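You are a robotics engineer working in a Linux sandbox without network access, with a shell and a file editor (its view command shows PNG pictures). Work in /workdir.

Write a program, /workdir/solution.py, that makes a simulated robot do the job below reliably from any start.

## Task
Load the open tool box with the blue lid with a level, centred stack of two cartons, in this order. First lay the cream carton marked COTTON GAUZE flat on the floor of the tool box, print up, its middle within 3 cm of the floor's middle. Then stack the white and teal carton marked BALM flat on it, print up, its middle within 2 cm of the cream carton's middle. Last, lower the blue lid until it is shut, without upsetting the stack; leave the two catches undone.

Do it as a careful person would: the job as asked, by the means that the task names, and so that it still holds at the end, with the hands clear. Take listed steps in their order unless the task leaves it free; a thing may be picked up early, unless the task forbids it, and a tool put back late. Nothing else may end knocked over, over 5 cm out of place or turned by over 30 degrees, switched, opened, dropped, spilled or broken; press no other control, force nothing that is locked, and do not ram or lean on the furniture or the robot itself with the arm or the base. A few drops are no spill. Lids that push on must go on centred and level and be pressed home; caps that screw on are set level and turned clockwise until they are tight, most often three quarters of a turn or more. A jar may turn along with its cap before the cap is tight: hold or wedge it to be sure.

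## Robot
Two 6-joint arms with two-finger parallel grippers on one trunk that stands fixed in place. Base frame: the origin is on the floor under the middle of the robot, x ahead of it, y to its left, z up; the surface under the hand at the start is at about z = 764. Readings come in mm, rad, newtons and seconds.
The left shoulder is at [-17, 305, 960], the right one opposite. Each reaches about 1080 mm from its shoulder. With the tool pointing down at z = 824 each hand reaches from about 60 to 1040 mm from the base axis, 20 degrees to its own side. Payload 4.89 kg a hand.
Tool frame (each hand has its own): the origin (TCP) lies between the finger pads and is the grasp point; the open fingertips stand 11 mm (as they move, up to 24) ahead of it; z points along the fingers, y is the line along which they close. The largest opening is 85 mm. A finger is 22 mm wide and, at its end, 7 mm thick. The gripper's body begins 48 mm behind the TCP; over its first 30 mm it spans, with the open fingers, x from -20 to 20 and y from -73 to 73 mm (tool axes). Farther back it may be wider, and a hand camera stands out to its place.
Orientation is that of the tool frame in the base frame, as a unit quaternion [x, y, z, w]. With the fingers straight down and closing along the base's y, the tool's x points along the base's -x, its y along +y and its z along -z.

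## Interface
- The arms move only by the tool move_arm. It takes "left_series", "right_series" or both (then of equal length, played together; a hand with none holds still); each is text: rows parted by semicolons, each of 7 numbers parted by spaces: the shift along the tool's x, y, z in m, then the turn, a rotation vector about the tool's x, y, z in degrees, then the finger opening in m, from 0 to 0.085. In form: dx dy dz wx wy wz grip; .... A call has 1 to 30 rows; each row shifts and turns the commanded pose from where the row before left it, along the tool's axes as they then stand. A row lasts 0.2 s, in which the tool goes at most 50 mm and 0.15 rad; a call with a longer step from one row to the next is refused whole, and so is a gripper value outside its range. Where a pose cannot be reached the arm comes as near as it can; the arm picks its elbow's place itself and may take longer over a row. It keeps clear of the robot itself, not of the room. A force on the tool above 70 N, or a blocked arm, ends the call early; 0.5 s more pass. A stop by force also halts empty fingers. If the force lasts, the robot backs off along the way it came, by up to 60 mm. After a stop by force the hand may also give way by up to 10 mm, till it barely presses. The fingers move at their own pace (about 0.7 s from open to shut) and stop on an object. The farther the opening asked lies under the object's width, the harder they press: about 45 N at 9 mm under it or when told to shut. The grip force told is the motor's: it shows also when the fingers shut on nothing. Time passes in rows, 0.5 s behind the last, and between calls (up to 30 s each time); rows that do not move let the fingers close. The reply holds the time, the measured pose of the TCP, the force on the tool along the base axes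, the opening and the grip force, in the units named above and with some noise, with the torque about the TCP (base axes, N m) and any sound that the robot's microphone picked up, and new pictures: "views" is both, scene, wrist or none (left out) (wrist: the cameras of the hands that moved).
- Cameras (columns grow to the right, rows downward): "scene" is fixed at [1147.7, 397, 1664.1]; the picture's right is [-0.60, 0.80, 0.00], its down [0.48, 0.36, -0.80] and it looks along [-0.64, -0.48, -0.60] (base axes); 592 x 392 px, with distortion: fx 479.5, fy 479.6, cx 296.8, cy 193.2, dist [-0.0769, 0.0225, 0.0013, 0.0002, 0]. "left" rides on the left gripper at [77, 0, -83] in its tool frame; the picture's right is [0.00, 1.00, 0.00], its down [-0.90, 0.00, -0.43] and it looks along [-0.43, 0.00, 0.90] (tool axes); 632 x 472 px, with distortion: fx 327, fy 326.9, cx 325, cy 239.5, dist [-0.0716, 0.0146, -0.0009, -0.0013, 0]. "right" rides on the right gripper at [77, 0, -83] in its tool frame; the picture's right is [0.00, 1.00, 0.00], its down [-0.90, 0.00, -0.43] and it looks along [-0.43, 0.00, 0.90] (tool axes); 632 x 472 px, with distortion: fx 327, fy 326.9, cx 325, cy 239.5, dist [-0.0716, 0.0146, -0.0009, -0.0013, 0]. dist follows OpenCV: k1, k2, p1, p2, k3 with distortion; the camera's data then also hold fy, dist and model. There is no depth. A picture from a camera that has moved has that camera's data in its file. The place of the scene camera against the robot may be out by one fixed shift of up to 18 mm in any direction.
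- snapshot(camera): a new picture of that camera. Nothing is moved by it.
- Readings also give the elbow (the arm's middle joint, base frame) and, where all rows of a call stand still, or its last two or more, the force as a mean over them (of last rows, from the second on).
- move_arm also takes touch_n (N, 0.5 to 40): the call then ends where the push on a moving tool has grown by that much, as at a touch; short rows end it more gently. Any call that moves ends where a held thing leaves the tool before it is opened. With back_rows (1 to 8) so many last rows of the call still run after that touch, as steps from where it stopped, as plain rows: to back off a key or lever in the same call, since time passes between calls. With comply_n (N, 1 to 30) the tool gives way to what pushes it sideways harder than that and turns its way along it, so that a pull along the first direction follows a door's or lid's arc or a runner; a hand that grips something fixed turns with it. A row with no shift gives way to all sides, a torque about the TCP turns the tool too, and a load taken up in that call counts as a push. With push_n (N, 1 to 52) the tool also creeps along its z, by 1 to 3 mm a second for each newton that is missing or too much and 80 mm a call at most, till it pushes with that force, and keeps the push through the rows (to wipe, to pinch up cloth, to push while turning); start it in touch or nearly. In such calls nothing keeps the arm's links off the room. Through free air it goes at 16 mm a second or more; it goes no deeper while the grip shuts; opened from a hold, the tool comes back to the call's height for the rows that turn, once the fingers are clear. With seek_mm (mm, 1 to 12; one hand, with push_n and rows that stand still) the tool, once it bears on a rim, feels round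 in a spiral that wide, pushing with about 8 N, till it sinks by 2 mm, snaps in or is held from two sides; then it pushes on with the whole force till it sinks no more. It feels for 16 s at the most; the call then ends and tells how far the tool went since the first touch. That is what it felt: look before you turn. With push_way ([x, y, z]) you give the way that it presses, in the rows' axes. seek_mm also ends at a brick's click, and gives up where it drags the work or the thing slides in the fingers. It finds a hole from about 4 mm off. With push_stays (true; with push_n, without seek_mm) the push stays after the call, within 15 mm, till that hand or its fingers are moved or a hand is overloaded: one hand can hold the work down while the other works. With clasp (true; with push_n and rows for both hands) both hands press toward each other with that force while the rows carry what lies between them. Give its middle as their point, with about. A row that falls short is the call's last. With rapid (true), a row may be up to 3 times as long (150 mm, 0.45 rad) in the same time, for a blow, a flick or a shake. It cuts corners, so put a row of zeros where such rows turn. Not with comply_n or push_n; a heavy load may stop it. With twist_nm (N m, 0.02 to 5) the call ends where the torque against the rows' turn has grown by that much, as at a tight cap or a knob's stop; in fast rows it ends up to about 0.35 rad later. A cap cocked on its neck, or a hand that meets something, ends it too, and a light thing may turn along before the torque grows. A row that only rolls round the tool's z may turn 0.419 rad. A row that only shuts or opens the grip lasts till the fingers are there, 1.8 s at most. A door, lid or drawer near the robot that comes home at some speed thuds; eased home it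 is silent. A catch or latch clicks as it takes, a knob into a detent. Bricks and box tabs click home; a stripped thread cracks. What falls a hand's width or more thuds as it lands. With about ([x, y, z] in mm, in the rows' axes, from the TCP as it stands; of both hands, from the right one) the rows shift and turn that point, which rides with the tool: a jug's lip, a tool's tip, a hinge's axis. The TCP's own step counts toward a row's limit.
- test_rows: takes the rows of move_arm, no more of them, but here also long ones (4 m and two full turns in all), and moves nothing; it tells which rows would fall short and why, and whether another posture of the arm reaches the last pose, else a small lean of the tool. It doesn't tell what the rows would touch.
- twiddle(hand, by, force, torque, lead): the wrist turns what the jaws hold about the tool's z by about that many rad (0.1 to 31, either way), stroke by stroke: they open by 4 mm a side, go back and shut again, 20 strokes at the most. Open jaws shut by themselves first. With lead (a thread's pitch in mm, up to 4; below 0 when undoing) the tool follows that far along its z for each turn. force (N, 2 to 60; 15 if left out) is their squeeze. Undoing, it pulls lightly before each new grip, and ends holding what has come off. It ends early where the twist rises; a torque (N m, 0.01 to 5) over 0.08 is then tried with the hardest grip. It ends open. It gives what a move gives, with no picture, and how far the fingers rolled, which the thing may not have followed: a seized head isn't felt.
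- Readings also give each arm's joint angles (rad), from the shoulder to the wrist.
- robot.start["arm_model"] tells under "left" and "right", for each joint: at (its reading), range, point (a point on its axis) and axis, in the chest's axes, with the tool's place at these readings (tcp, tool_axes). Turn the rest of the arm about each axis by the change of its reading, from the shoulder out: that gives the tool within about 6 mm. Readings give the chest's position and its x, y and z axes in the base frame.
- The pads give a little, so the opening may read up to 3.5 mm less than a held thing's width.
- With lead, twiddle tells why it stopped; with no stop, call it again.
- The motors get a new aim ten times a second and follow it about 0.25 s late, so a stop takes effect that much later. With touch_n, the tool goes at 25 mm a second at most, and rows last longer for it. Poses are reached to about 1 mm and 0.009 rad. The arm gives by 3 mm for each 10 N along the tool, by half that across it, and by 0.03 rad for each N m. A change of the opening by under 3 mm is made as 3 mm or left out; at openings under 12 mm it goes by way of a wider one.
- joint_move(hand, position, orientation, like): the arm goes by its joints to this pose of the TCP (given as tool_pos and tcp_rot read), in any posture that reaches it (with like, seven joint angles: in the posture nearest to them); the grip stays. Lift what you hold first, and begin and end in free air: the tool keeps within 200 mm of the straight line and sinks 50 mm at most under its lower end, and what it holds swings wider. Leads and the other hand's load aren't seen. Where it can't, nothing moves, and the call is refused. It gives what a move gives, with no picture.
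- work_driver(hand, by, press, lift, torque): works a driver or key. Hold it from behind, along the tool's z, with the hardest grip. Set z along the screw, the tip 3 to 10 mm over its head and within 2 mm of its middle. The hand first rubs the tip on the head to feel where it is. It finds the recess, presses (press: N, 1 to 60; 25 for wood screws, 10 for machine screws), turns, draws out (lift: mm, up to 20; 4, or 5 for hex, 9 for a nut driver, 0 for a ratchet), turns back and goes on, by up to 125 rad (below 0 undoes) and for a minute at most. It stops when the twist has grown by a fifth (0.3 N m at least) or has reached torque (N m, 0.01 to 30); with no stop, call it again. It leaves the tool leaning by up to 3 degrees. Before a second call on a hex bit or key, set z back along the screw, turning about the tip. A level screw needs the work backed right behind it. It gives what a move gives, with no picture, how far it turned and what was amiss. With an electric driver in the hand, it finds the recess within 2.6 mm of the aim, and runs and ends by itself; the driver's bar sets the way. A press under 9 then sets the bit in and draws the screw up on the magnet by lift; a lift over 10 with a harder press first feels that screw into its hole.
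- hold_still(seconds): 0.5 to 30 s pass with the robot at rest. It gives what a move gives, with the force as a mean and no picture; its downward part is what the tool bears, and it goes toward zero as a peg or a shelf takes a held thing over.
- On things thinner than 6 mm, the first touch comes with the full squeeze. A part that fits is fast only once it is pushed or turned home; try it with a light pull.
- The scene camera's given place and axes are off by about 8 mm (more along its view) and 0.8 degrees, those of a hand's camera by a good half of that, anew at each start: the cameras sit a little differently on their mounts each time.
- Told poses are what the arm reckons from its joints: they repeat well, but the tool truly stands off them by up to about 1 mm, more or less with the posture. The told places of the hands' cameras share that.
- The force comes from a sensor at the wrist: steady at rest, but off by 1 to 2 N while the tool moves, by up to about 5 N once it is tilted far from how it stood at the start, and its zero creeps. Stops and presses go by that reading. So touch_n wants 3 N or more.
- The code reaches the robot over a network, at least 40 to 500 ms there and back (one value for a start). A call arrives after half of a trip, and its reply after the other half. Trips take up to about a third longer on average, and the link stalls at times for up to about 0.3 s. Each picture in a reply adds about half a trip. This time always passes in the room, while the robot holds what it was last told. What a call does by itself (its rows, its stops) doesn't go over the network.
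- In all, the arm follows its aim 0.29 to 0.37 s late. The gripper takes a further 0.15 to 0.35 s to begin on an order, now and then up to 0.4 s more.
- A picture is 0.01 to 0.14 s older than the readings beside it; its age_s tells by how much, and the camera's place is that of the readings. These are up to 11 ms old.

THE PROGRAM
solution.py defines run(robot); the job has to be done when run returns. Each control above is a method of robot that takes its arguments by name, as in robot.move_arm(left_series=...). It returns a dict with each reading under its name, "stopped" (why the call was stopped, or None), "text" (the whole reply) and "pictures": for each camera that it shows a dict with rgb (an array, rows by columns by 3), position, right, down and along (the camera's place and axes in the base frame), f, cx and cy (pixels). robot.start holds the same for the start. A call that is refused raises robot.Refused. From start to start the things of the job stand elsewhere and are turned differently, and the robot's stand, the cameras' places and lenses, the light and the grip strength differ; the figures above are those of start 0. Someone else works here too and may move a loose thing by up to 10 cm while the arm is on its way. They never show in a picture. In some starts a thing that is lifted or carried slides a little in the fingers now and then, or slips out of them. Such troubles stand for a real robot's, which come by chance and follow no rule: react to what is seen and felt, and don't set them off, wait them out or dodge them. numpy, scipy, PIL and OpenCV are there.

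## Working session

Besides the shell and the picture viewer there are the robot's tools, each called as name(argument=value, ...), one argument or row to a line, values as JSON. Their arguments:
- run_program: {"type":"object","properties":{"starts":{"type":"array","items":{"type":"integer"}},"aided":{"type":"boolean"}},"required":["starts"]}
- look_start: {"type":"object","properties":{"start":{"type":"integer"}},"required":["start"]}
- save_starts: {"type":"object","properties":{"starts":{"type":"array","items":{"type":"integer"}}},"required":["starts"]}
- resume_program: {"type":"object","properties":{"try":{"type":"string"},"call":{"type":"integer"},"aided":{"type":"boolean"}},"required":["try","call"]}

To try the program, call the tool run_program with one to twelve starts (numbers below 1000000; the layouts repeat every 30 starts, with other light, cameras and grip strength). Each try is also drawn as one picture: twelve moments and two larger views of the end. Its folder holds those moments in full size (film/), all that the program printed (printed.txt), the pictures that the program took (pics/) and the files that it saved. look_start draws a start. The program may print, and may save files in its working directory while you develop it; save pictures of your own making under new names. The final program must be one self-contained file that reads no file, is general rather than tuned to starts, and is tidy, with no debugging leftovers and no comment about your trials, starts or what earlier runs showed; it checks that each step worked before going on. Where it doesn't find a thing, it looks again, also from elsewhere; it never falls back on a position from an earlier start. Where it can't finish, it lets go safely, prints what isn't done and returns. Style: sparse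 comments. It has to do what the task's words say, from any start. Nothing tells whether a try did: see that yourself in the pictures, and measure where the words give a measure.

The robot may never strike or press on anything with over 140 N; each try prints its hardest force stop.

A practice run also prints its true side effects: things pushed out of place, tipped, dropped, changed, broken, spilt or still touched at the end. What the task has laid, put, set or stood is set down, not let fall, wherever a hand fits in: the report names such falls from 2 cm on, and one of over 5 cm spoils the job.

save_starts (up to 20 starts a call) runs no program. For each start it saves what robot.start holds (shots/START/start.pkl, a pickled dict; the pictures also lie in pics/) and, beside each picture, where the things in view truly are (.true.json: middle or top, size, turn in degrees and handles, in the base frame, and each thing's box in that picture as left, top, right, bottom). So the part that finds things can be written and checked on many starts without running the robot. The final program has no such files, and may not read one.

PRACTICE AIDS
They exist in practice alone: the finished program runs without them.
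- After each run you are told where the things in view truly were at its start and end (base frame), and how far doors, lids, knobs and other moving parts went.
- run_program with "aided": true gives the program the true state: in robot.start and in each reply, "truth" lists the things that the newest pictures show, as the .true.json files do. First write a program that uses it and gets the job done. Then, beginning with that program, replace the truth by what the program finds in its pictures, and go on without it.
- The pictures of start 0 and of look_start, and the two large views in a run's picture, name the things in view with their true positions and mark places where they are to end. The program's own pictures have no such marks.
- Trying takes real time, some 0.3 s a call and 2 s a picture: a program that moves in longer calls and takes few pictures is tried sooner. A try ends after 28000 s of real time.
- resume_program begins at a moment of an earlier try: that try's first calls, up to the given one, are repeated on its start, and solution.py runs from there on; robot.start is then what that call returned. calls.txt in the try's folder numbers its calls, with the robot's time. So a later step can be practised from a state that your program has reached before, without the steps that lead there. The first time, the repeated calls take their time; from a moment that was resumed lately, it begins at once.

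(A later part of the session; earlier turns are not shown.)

View /workdir/m.png

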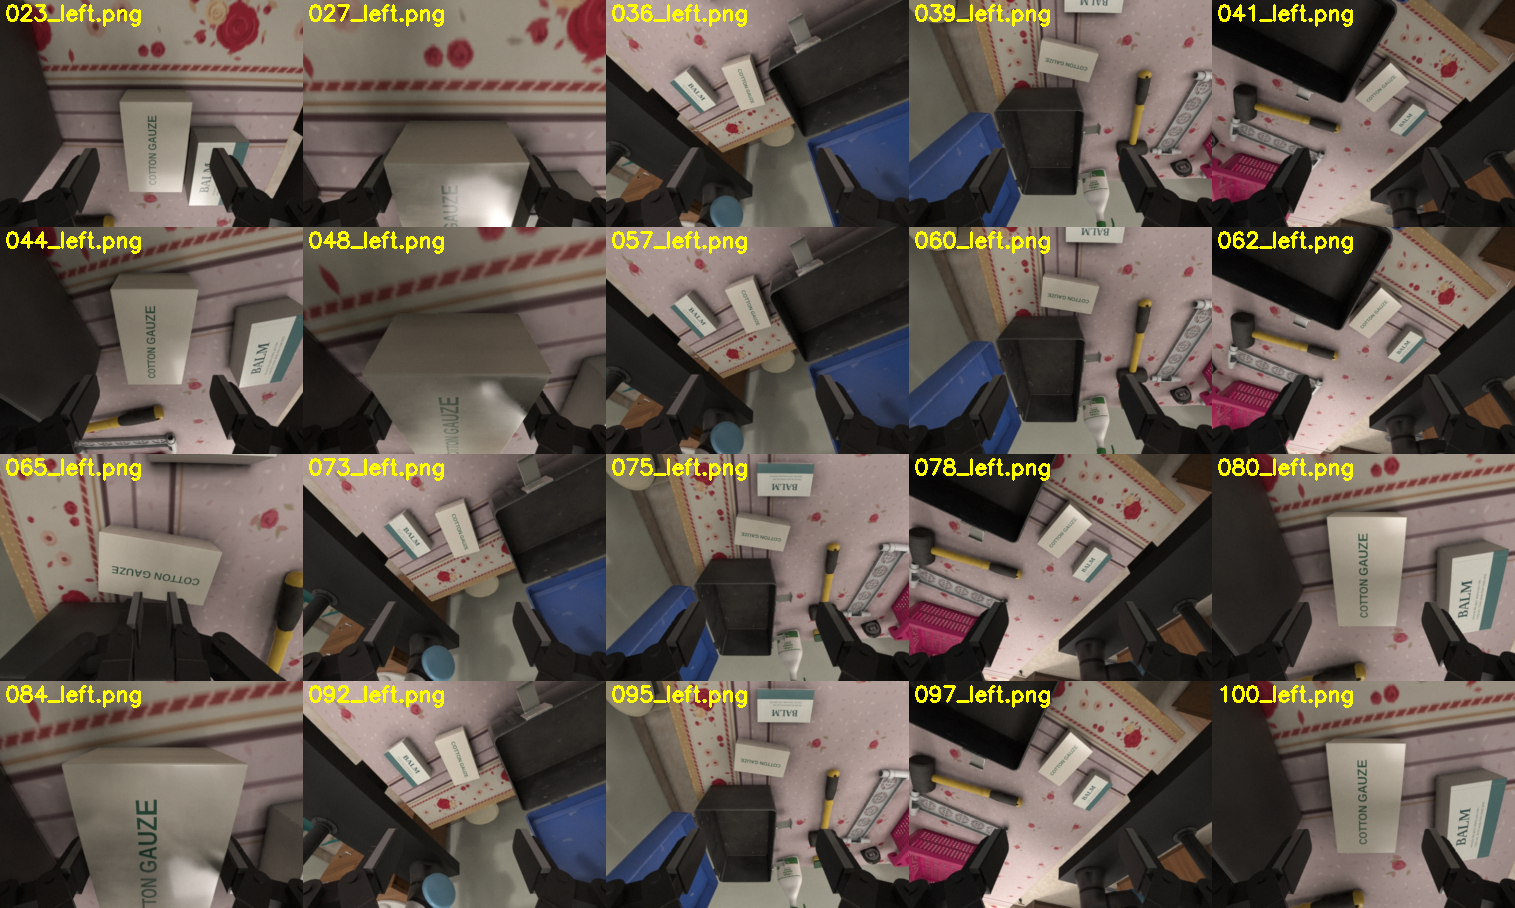

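View /workdir/m029.png

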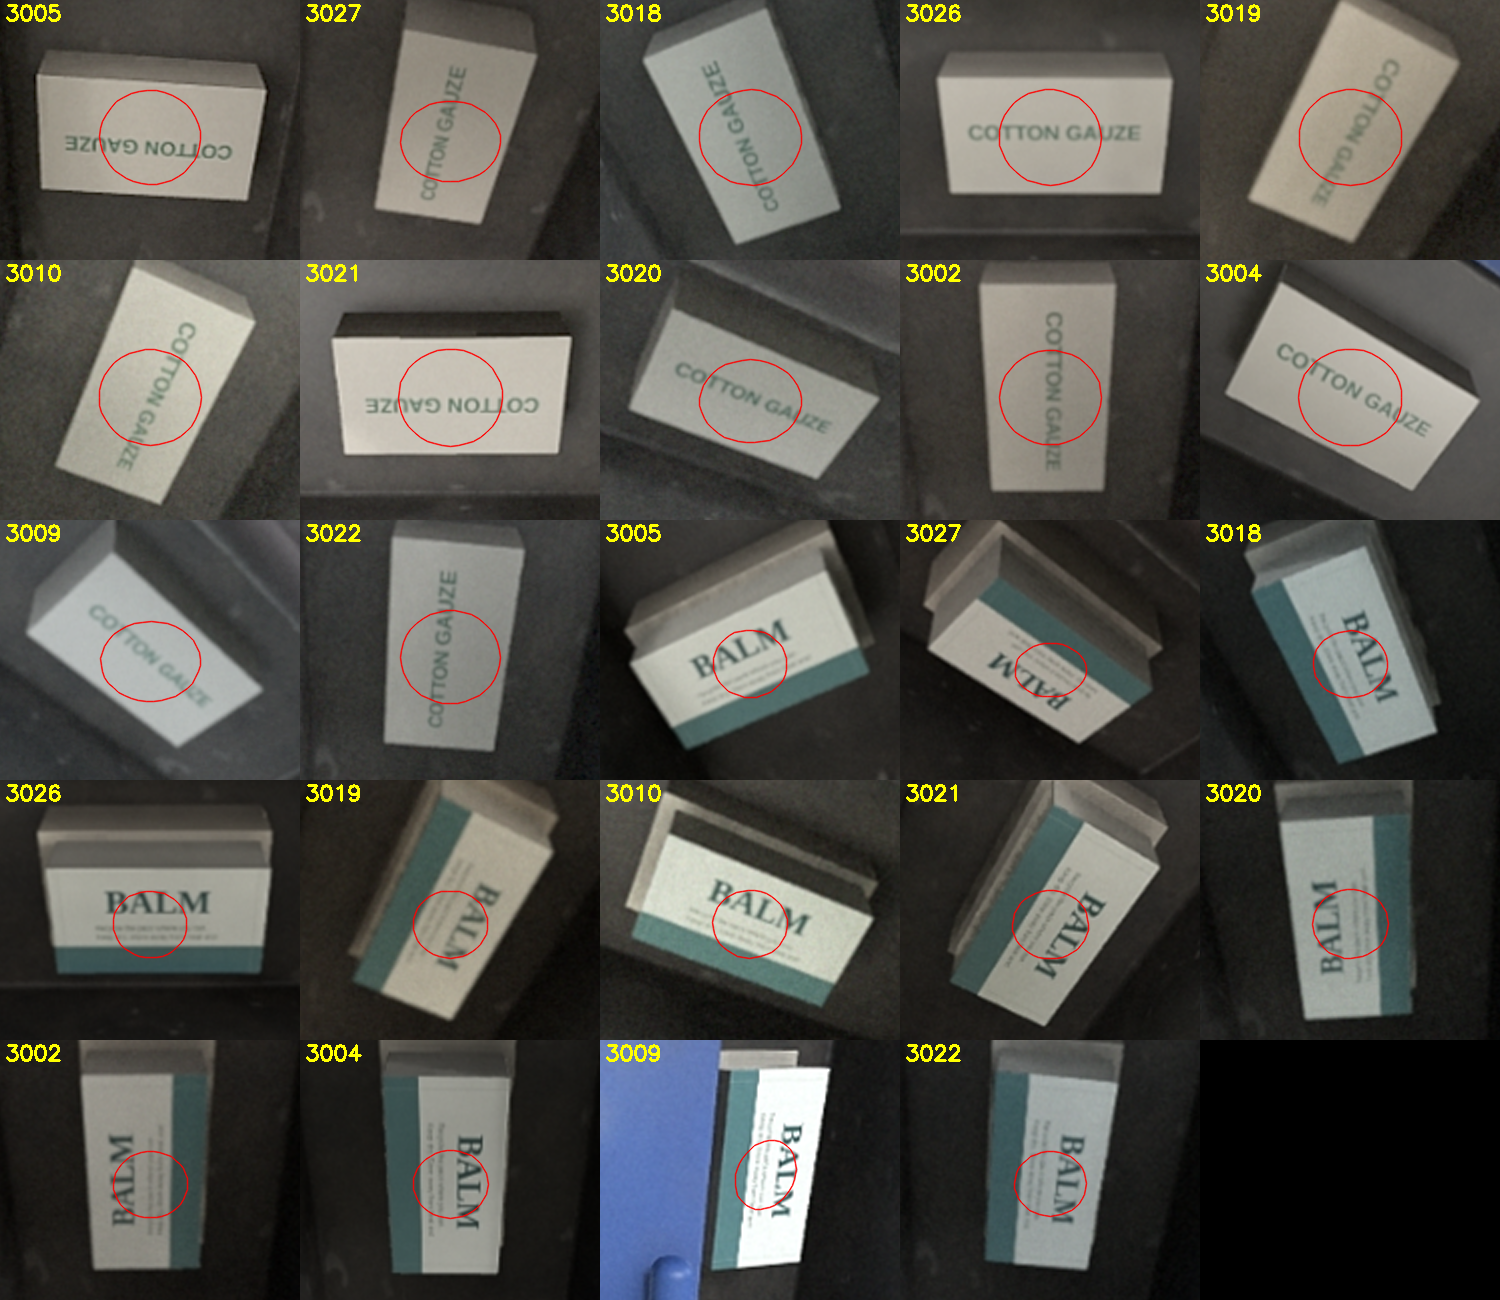

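run_program(
  starts=[60000,60001,60003,60006,60007,60008,60011,60012,60013,60014,60015,60016],
  aided=false,
)

```text
start 60000: the program ran to its end; ended at 217 s after 70 calls; force stops 0; side effects: none; picture: runs/030_start60000/film.png
truly, at the start (base frame, mm): gauze box middle [273.0, 6.0, 786.0], turned -90.0 degrees; tool box top [684.0, -231.0, 768.0], turned 169.0 degrees; balm box middle [265.0, 250.0, 784.0], turned -90.0 degrees; tool box lid middle [652.0, -403.0, 983.0], turned to 105.0 degrees (shut 0.0, open 105.0); right tool box catch middle [599.0, -78.0, 855.0], turned to 100.0 degrees (shut 0.0, open 100.0)
truly, at the end (base frame, mm): gauze box middle [683.0, -232.0, 790.0], turned 169.0 degrees; balm box middle [682.0, -231.0, 833.0], turned 169.0 degrees; tool box lid middle [684.0, -228.0, 930.0], turned to -0.0 degrees (shut 0.0, open 105.0)
truly, parts that move: tool box lid turns from 0 (shut) to 105 (open) degrees: 105 at the start, -0 to 105 on the way, -0 at the end; right tool box catch turns from 0 (shut) to 100 (open) degrees: 100 at the start, 100 to 100 on the way, 100 at the end; left tool box catch turns from 0 (shut) to 100 (open) degrees: 100 at the start, 100 to 100 on the way, 100 at the end; spray bottle trigger turns from 0 (shut) to 20 (open) degrees: -0 at the start, -0 to -0 on the way, -0 at the end
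Done.

start 60001: the program ran to its end; ended at 274 s after 101 calls; force stops 0; side effects: none; picture: runs/030_start60001/film.png
truly, at the start (base frame, mm): gauze box middle [437.0, 80.0, 786.0], turned -90.0 degrees; tool box top [757.0, -94.0, 768.0], turned 179.0 degrees; balm box middle [292.0, 37.0, 784.0], turned -90.0 degrees; tool box lid middle [752.0, -269.0, 983.0], turned to 105.0 degrees (shut 0.0, open 105.0)
truly, at the end (base frame, mm): tool box lid middle [757.0, -91.0, 930.0], turned to -0.0 degrees (shut 0.0, open 105.0)
truly, parts that move: tool box lid turns from 0 (shut) to 105 (open) degrees: 105 at the start, -0 to 105 on the way, -0 at the end; right tool box catch turns from 0 (shut) to 100 (open) degrees: 100 at the start, 100 to 100 on the way, 100 at the end; left tool box catch turns from 0 (shut) to 100 (open) degrees: 100 at the start, 100 to 100 on the way, 100 at the end; spray bottle trigger turns from 0 (shut) to 20 (open) degrees: -0 at the start, -0 to -0 on the way, -0 at the end
Looking again: the balm carton slipped out of the fingers
Looking again: the balm carton slipped out of the fingers
Done.

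start 60003: the program ran to its end; ended at 221 s after 68 calls; force stops 0; side effects: none; picture: runs/030_start60003/film.png
truly, at the start (base frame, mm): gauze box middle [360.0, -74.0, 786.0], turned -90.0 degrees; tool box top [654.0, 9.0, 768.0], turned 172.0 degrees; balm box middle [436.0, 424.0, 784.0], turned -90.0 degrees; tool box lid middle [629.0, -164.0, 983.0], turned to 105.0 degrees (shut 0.0, open 105.0)
truly, at the end (base frame, mm): tool box lid middle [654.0, 12.0, 930.0], turned to -0.0 degrees (shut 0.0, open 105.0)
truly, parts that move: tool box lid turns from 0 (shut) to 105 (open) degrees: 105 at the start, -0 to 105 on the way, -0 at the end; right tool box catch turns from 0 (shut) to 100 (open) degrees: 100 at the start, 100 to 100 on the way, 100 at the end; left tool box catch turns from 0 (shut) to 100 (open) degrees: 100 at the start, 100 to 100 on the way, 100 at the end; spray bottle trigger turns from 0 (shut) to 20 (open) degrees: -0 at the start, -0 to -0 on the way, -0 at the end
Done.

start 60006: the program ran to its end; ended at 237 s after 71 calls; force stops 0; side effects: none; picture: runs/030_start60006/film.png
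truly, at the start (base frame, mm): gauze box middle [283.0, -84.0, 786.0], turned -90.0 degrees; tool box top [686.0, 4.0, 768.0], turned 174.0 degrees; balm box middle [348.0, 441.0, 784.0], turned -90.0 degrees; tool box lid middle [669.0, -170.0, 983.0], turned to 105.0 degrees (shut 0.0, open 105.0)
truly, at the end (base frame, mm): tool box lid middle [686.0, 7.0, 930.0], turned to -0.0 degrees (shut 0.0, open 105.0)
truly, parts that move: tool box lid turns from 0 (shut) to 105 (open) degrees: 105 at the start, -0 to 105 on the way, -0 at the end; right tool box catch turns from 0 (shut) to 100 (open) degrees: 100 at the start, 100 to 100 on the way, 100 at the end; left tool box catch turns from 0 (shut) to 100 (open) degrees: 100 at the start, 100 to 100 on the way, 100 at the end; spray bottle trigger turns from 0 (shut) to 20 (open) degrees: -0 at the start, -0 to -0 on the way, -0 at the end
Done.

start 60007: the program ran to its end; ended at 210 s after 71 calls; force stops 0; side effects: none; picture: runs/030_start60007/film.png
truly, at the start (base frame, mm): gauze box middle [266.0, 218.0, 786.0], turned -90.0 degrees; tool box top [751.0, -74.0, 768.0], turned 175.0 degrees; balm box middle [346.0, 299.0, 784.0], turned -90.0 degrees; tool box lid middle [737.0, -248.0, 983.0], turned to 105.0 degrees (shut 0.0, open 105.0)
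truly, at the end (base frame, mm): tool box lid middle [751.0, -71.0, 930.0], turned to -0.0 degrees (shut 0.0, open 105.0)
truly, parts that move: tool box lid turns from 0 (shut) to 105 (open) degrees: 105 at the start, -0 to 105 on the way, -0 at the end; right tool box catch turns from 0 (shut) to 100 (open) degrees: 100 at the start, 100 to 100 on the way, 100 at the end; left tool box catch turns from 0 (shut) to 100 (open) degrees: 100 at the start, 100 to 100 on the way, 100 at the end; spray bottle trigger turns from 0 (shut) to 20 (open) degrees: -0 at the start, -0 to -0 on the way, -0 at the end
Done.

start 60008: the program ran to its end; ended at 242 s after 83 calls; force stops 0; side effects: none; picture: runs/030_start60008/film.png
truly, at the start (base frame, mm): gauze box middle [461.0, -60.0, 786.0], turned -90.0 degrees; tool box top [750.0, -40.0, 768.0], turned 180.0 degrees; balm box middle [267.0, 209.0, 784.0], turned -90.0 degrees; tool box lid middle [750.0, -215.0, 983.0], turned to 105.0 degrees (shut 0.0, open 105.0); right tool box catch middle [638.0, 95.0, 855.0], turned to 100.0 degrees (shut 0.0, open 100.0)
truly, at the end (base frame, mm): tool box lid middle [750.0, -37.0, 930.0], turned to -0.0 degrees (shut 0.0, open 105.0)
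truly, parts that move: tool box lid turns from 0 (shut) to 105 (open) degrees: 105 at the start, -0 to 105 on the way, -0 at the end; right tool box catch turns from 0 (shut) to 100 (open) degrees: 100 at the start, 100 to 100 on the way, 100 at the end; left tool box catch turns from 0 (shut) to 100 (open) degrees: 100 at the start, 100 to 100 on the way, 100 at the end; spray bottle trigger turns from 0 (shut) to 20 (open) degrees: -0 at the start, -0 to -0 on the way, -0 at the end
Looking again: the balm carton slipped out of the fingers
Done.

start 60011: the program ran to its end; ended at 204 s after 69 calls; force stops 0; side effects: none; picture: runs/030_start60011/film.png
truly, at the start (base frame, mm): gauze box middle [428.0, 61.0, 786.0], turned -90.0 degrees; tool box top [750.0, -40.0, 768.0], turned 180.0 degrees; balm box middle [394.0, 474.0, 784.0], turned -90.0 degrees; tool box lid middle [750.0, -215.0, 983.0], turned to 105.0 degrees (shut 0.0, open 105.0)
truly, at the end (base frame, mm): tool box lid middle [750.0, -37.0, 930.0], turned to -0.0 degrees (shut 0.0, open 105.0)
truly, parts that move: tool box lid turns from 0 (shut) to 105 (open) degrees: 105 at the start, -0 to 105 on the way, -0 at the end; right tool box catch turns from 0 (shut) to 100 (open) degrees: 100 at the start, 100 to 100 on the way, 100 at the end; left tool box catch turns from 0 (shut) to 100 (open) degrees: 100 at the start, 100 to 100 on the way, 100 at the end; spray bottle trigger turns from 0 (shut) to 20 (open) degrees: -0 at the start, -0 to -0 on the way, -0 at the end
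Done.

start 60012: the program ran to its end; ended at 248 s after 83 calls; force stops 0; side effects: none; picture: runs/030_start60012/film.png
truly, at the start (base frame, mm): gauze box middle [283.0, -55.0, 786.0], turned -90.0 degrees; tool box top [614.0, -35.0, 768.0], turned -169.0 degrees; balm box middle [352.0, 380.0, 784.0], turned -90.0 degrees; tool box lid middle [649.0, -206.0, 983.0], turned to 105.0 degrees (shut 0.0, open 105.0)
truly, at the end (base frame, mm): gauze box middle [614.0, -34.0, 790.0], turned 11.0 degrees; balm box middle [613.0, -34.0, 833.0], turned -169.0 degrees; tool box lid middle [613.0, -32.0, 930.0], turned to -0.0 degrees (shut 0.0, open 105.0)
truly, parts that move: tool box lid turns from 0 (shut) to 105 (open) degrees: 105 at the start, -0 to 105 on the way, -0 at the end; right tool box catch turns from 0 (shut) to 100 (open) degrees: 100 at the start, 100 to 100 on the way, 100 at the end; left tool box catch turns from 0 (shut) to 100 (open) degrees: 100 at the start, 100 to 100 on the way, 100 at the end; spray bottle trigger turns from 0 (shut) to 20 (open) degrees: -0 at the start, -0 to -0 on the way, -0 at the end
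Looking again: the gauze carton isn't where it was
Done.

start 60013: the program ran to its end; ended at 314 s after 103 calls; force stops 0; side effects: none; picture: runs/030_start60013/film.png
truly, at the start (base frame, mm): gauze box middle [380.0, -136.0, 786.0], turned -90.0 degrees; tool box top [770.0, -77.0, 768.0], turned -177.0 degrees; balm box middle [271.0, 143.0, 784.0], turned -90.0 degrees; tool box lid middle [780.0, -251.0, 983.0], turned to 105.0 degrees (shut 0.0, open 105.0)
truly, at the end (base frame, mm): gauze box middle [771.0, -77.0, 790.0], turned 3.0 degrees; balm box middle [770.0, -79.0, 833.0], turned -177.0 degrees; tool box lid middle [770.0, -74.0, 930.0], turned to -0.0 degrees (shut 0.0, open 105.0)
truly, parts that move: tool box lid turns from 0 (shut) to 105 (open) degrees: 105 at the start, -0 to 105 on the way, -0 at the end; right tool box catch turns from 0 (shut) to 100 (open) degrees: 100 at the start, 100 to 100 on the way, 100 at the end; left tool box catch turns from 0 (shut) to 100 (open) degrees: 100 at the start, 100 to 100 on the way, 100 at the end; spray bottle trigger turns from 0 (shut) to 20 (open) degrees: -0 at the start, -0 to -0 on the way, -0 at the end
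Looking again: the balm carton slipped out of the fingers
Looking again: the balm carton slipped out of the fingers
Done.

start 60014: the program ran to its end; ended at 208 s after 70 calls; force stops 0; side effects: none; picture: runs/030_start60014/film.png
truly, at the start (base frame, mm): gauze box middle [292.0, -109.0, 786.0], turned -90.0 degrees; tool box top [664.0, -67.0, 768.0], turned -161.0 degrees; balm box middle [339.0, 216.0, 784.0], turned -90.0 degrees; tool box lid middle [722.0, -232.0, 983.0], turned to 105.0 degrees (shut 0.0, open 105.0); right tool box catch middle [514.0, 23.0, 855.0], turned to 100.0 degrees (shut 0.0, open 100.0); left tool box catch middle [725.0, 97.0, 855.0], turned to 100.0 degrees (shut 0.0, open 100.0)
truly, at the end (base frame, mm): gauze box middle [664.0, -67.0, 790.0], turned 19.0 degrees; balm box middle [665.0, -66.0, 833.0], turned 19.0 degrees; tool box lid middle [663.0, -64.0, 930.0], turned to -0.0 degrees (shut 0.0, open 105.0)
truly, parts that move: tool box lid turns from 0 (shut) to 105 (open) degrees: 105 at the start, -0 to 105 on the way, -0 at the end; right tool box catch turns from 0 (shut) to 100 (open) degrees: 100 at the start, 100 to 100 on the way, 100 at the end; left tool box catch turns from 0 (shut) to 100 (open) degrees: 100 at the start, 100 to 100 on the way, 100 at the end
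Done.

start 60015: the program ran to its end; ended at 247 s after 79 calls; force stops 0; side effects: none; picture: runs/030_start60015/film.png
truly, at the start (base frame, mm): gauze box middle [269.0, -67.0, 786.0], turned -90.0 degrees; tool box top [646.0, 8.0, 768.0], turned -170.0 degrees; balm box middle [276.0, 147.0, 784.0], turned -90.0 degrees; tool box lid middle [676.0, -164.0, 983.0], turned to 105.0 degrees (shut 0.0, open 105.0)
truly, at the end (base frame, mm): tool box lid middle [646.0, 11.0, 930.0], turned to -0.0 degrees (shut 0.0, open 105.0)
truly, parts that move: tool box lid turns from 0 (shut) to 105 (open) degrees: 105 at the start, -0 to 105 on the way, -0 at the end; right tool box catch turns from 0 (shut) to 100 (open) degrees: 100 at the start, 100 to 100 on the way, 100 at the end; left tool box catch turns from 0 (shut) to 100 (open) degrees: 100 at the start, 100 to 100 on the way, 100 at the end; spray bottle trigger turns from 0 (shut) to 20 (open) degrees: -0 at the start, -0 to -0 on the way, -0 at the end
Looking again: the gauze carton isn't where it was
Done.

start 60016: the program ran to its end; ended at 293 s after 88 calls; force stops 0; side effects: none; picture: runs/030_start60016/film.png
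truly, at the start (base frame, mm): gauze box middle [327.0, -151.0, 786.0], turned -90.0 degrees; tool box top [750.0, -140.0, 768.0], turned 180.0 degrees; balm box middle [283.0, 236.0, 784.0], turned -90.0 degrees; tool box lid middle [750.0, -315.0, 983.0], turned to 105.0 degrees (shut 0.0, open 105.0)
truly, at the end (base frame, mm): gauze box middle [749.0, -138.0, 790.0], turned 0.0 degrees; balm box middle [748.0, -139.0, 833.0], turned 180.0 degrees; tool box lid middle [750.0, -137.0, 930.0], turned to -0.0 degrees (shut 0.0, open 105.0)
truly, parts that move: tool box lid turns from 0 (shut) to 105 (open) degrees: 105 at the start, -0 to 105 on the way, -0 at the end; right tool box catch turns from 0 (shut) to 100 (open) degrees: 100 at the start, 100 to 100 on the way, 100 at the end; left tool box catch turns from 0 (shut) to 100 (open) degrees: 100 at the start, 100 to 100 on the way, 100 at the end; spray bottle trigger turns from 0 (shut) to 20 (open) degrees: -0 at the start, -0 to -0 on the way, -0 at the end
Looking again: the balm carton slipped out of the fingers
Done.
```

```bash
cd /workdir; python3 dev/check.py 030 60000:684:-231:169 60001:757:-94:179 60003:654:9:172 60006:686:4:174 60007:751:-74:175 60008:750:-40:180 60011:750:-40:180 60012:614:-35:-169 60013:770:-77:-177 60014:664:-67:-161 60015:646:8:-170 60016:750:-140:180
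python3 -c "
import cv2; a=cv2.imread('m030.png'); cv2.imwrite('m.png',cv2.resize(a,None,fx=.7,fy=.7,interpolation=cv2.INTER_AREA))"
echo; for k in 'gauze carton slipped' 'balm carton slipped' "isn't where it was" 'met something' 'Giving up' 'Not done' 'Done\.'; do echo "$k: events $(cat runs/02[6-9]_*/printed.txt runs/030_*/printed.txt | grep -c "$k") tries $(grep -l "$k" runs/02[6-9]_*/printed.txt runs/030_*/printed.txt | wc -l)"; done; echo slipped tries $(grep -l slipped runs/02[6-9]_*/printed.txt runs/030_*/printed.txt | wc -l); cat runs/02[6-9]_*/printed.txt runs/030_*/printed.txt | sort | uniq -c; cmp solution.py runs/030_start60016/solution.py && echo same; grep -n '#' solution.py
```

```text
60000 views 3 gauze off 1.4 z 790 tilt 0.5 (fit 0.83) | balm off gauze 1.1 z 834 tilt 0.4 (fit 0.90) ink 0.88
60001 views 3 gauze off 3.8 z 789 tilt 0.2 (fit 0.85) | balm off gauze 1.2 z 832 tilt 0.2 (fit 0.87) ink 0.83
60003 views 3 gauze off 1.7 z 790 tilt 0.3 (fit 0.73) | balm off gauze 1.1 z 833 tilt 0.4 (fit 0.71) ink 0.84
60006 views 3 gauze off 0.9 z 790 tilt 0.3 (fit 0.74) | balm off gauze 2.1 z 835 tilt 0.6 (fit 0.67) ink 0.90
60007 views 3 gauze off 4.9 z 790 tilt 0.3 (fit 0.80) | balm off gauze 3.1 z 833 tilt 0.2 (fit 0.86) ink 0.88
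60008 views 3 gauze off 1.3 z 790 tilt 0.3 (fit 0.85) | balm off gauze 0.4 z 833 tilt 0.0 (fit 0.90) ink 0.85
60011 views 3 gauze off 2.6 z 790 tilt 0.3 (fit 0.84) | balm off gauze 1.8 z 834 tilt 0.3 (fit 0.85) ink 0.85
60012 views 3 gauze off 2.9 z 790 tilt 0.3 (fit 0.88) | balm off gauze 1.0 z 834 tilt 0.7 (fit 0.89) ink 0.87
60013 views 3 gauze off 2.0 z 791 tilt 0.6 (fit 0.88) | balm off gauze 2.4 z 834 tilt 0.4 (fit 0.89) ink 0.83
60014 views 3 gauze off 0.8 z 791 tilt 0.3 (fit 0.89) | balm off gauze 1.4 z 834 tilt 0.2 (fit 0.86) ink 0.87
60015 views 3 gauze off 2.0 z 791 tilt 0.4 (fit 0.64) | balm off gauze 0.7 z 834 tilt 0.3 (fit 0.78) ink 0.78
60016 views 3 gauze off 2.6 z 790 tilt 0.4 (fit 0.88) | balm off gauze 1.5 z 834 tilt 0.3 (fit 0.73) ink 0.85

gauze carton slipped: events 6 tries 3
balm carton slipped: events 10 tries 7
isn't where it was: events 14 tries 14
met something: events 5 tries 5
Giving up: events 0 tries 0
Not done: events 0 tries 0
Done\.: events 54 tries 54
slipped tries 10
     54 Done.
      3 Looking again: the balm carton isn't where it was
     10 Looking again: the balm carton slipped out of the fingers
     11 Looking again: the gauze carton isn't where it was
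      6 Looking again: the gauze carton slipped out of the fingers
      2 Looking again: the hand met something on its way to the balm carton
      3 Looking again: the hand met something on its way to the gauze carton
same
16:# Tool box frame: origin under the floor's middle, x along the hinge, y toward it.
22:# Grid on which the table is mapped.
29:# How dark the print is at least; then a band along the face that it covers and two that stay blank.
32:# The turn that brings each face of a carton to the top.
143:# ---------------------------------------------------------------- arms and free space
298:                if self.box is not None:  # tall things may stand unseen beyond the box
318:# ---------------------------------------------------------------- planning
335:    throat = np.array([(x, 0, -26) for x in range(-12, 13, 6)])  # deeper in, the fingers' links are in the way
446:            room = min(room, gaps[1:].min() + max(6 - gaps[0], 0))  # it may go on touching what it lies against
654:# ---------------------------------------------------------------- pictures
814:# ---------------------------------------------------------------- fitting shapes to pictures
984:        X = max(fits)[2] + scatter * (1, 1, 1, 0, 0, 0)  # close parallel edges are easily taken for each other
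1072:# ---------------------------------------------------------------- finding things
1074:# How far a carton may be from a guess: shifts along and turns about the base's axes.
1174:# ---------------------------------------------------------------- moving
1228:# ---------------------------------------------------------------- the job
1283:    # ------------------------------------------------------------ getting about and looking
1379:    # ------------------------------------------------------------ cartons
1537:    # ------------------------------------------------------------ lid
```

View /workdir/m.png

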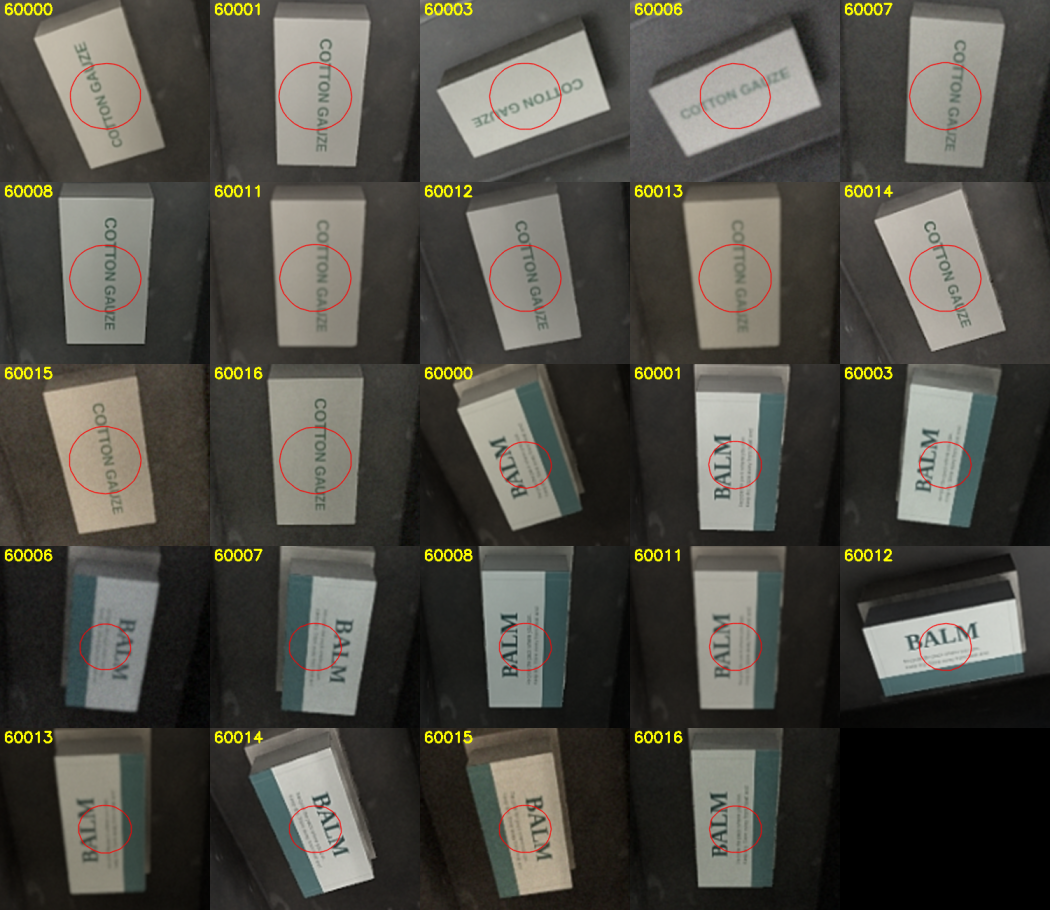

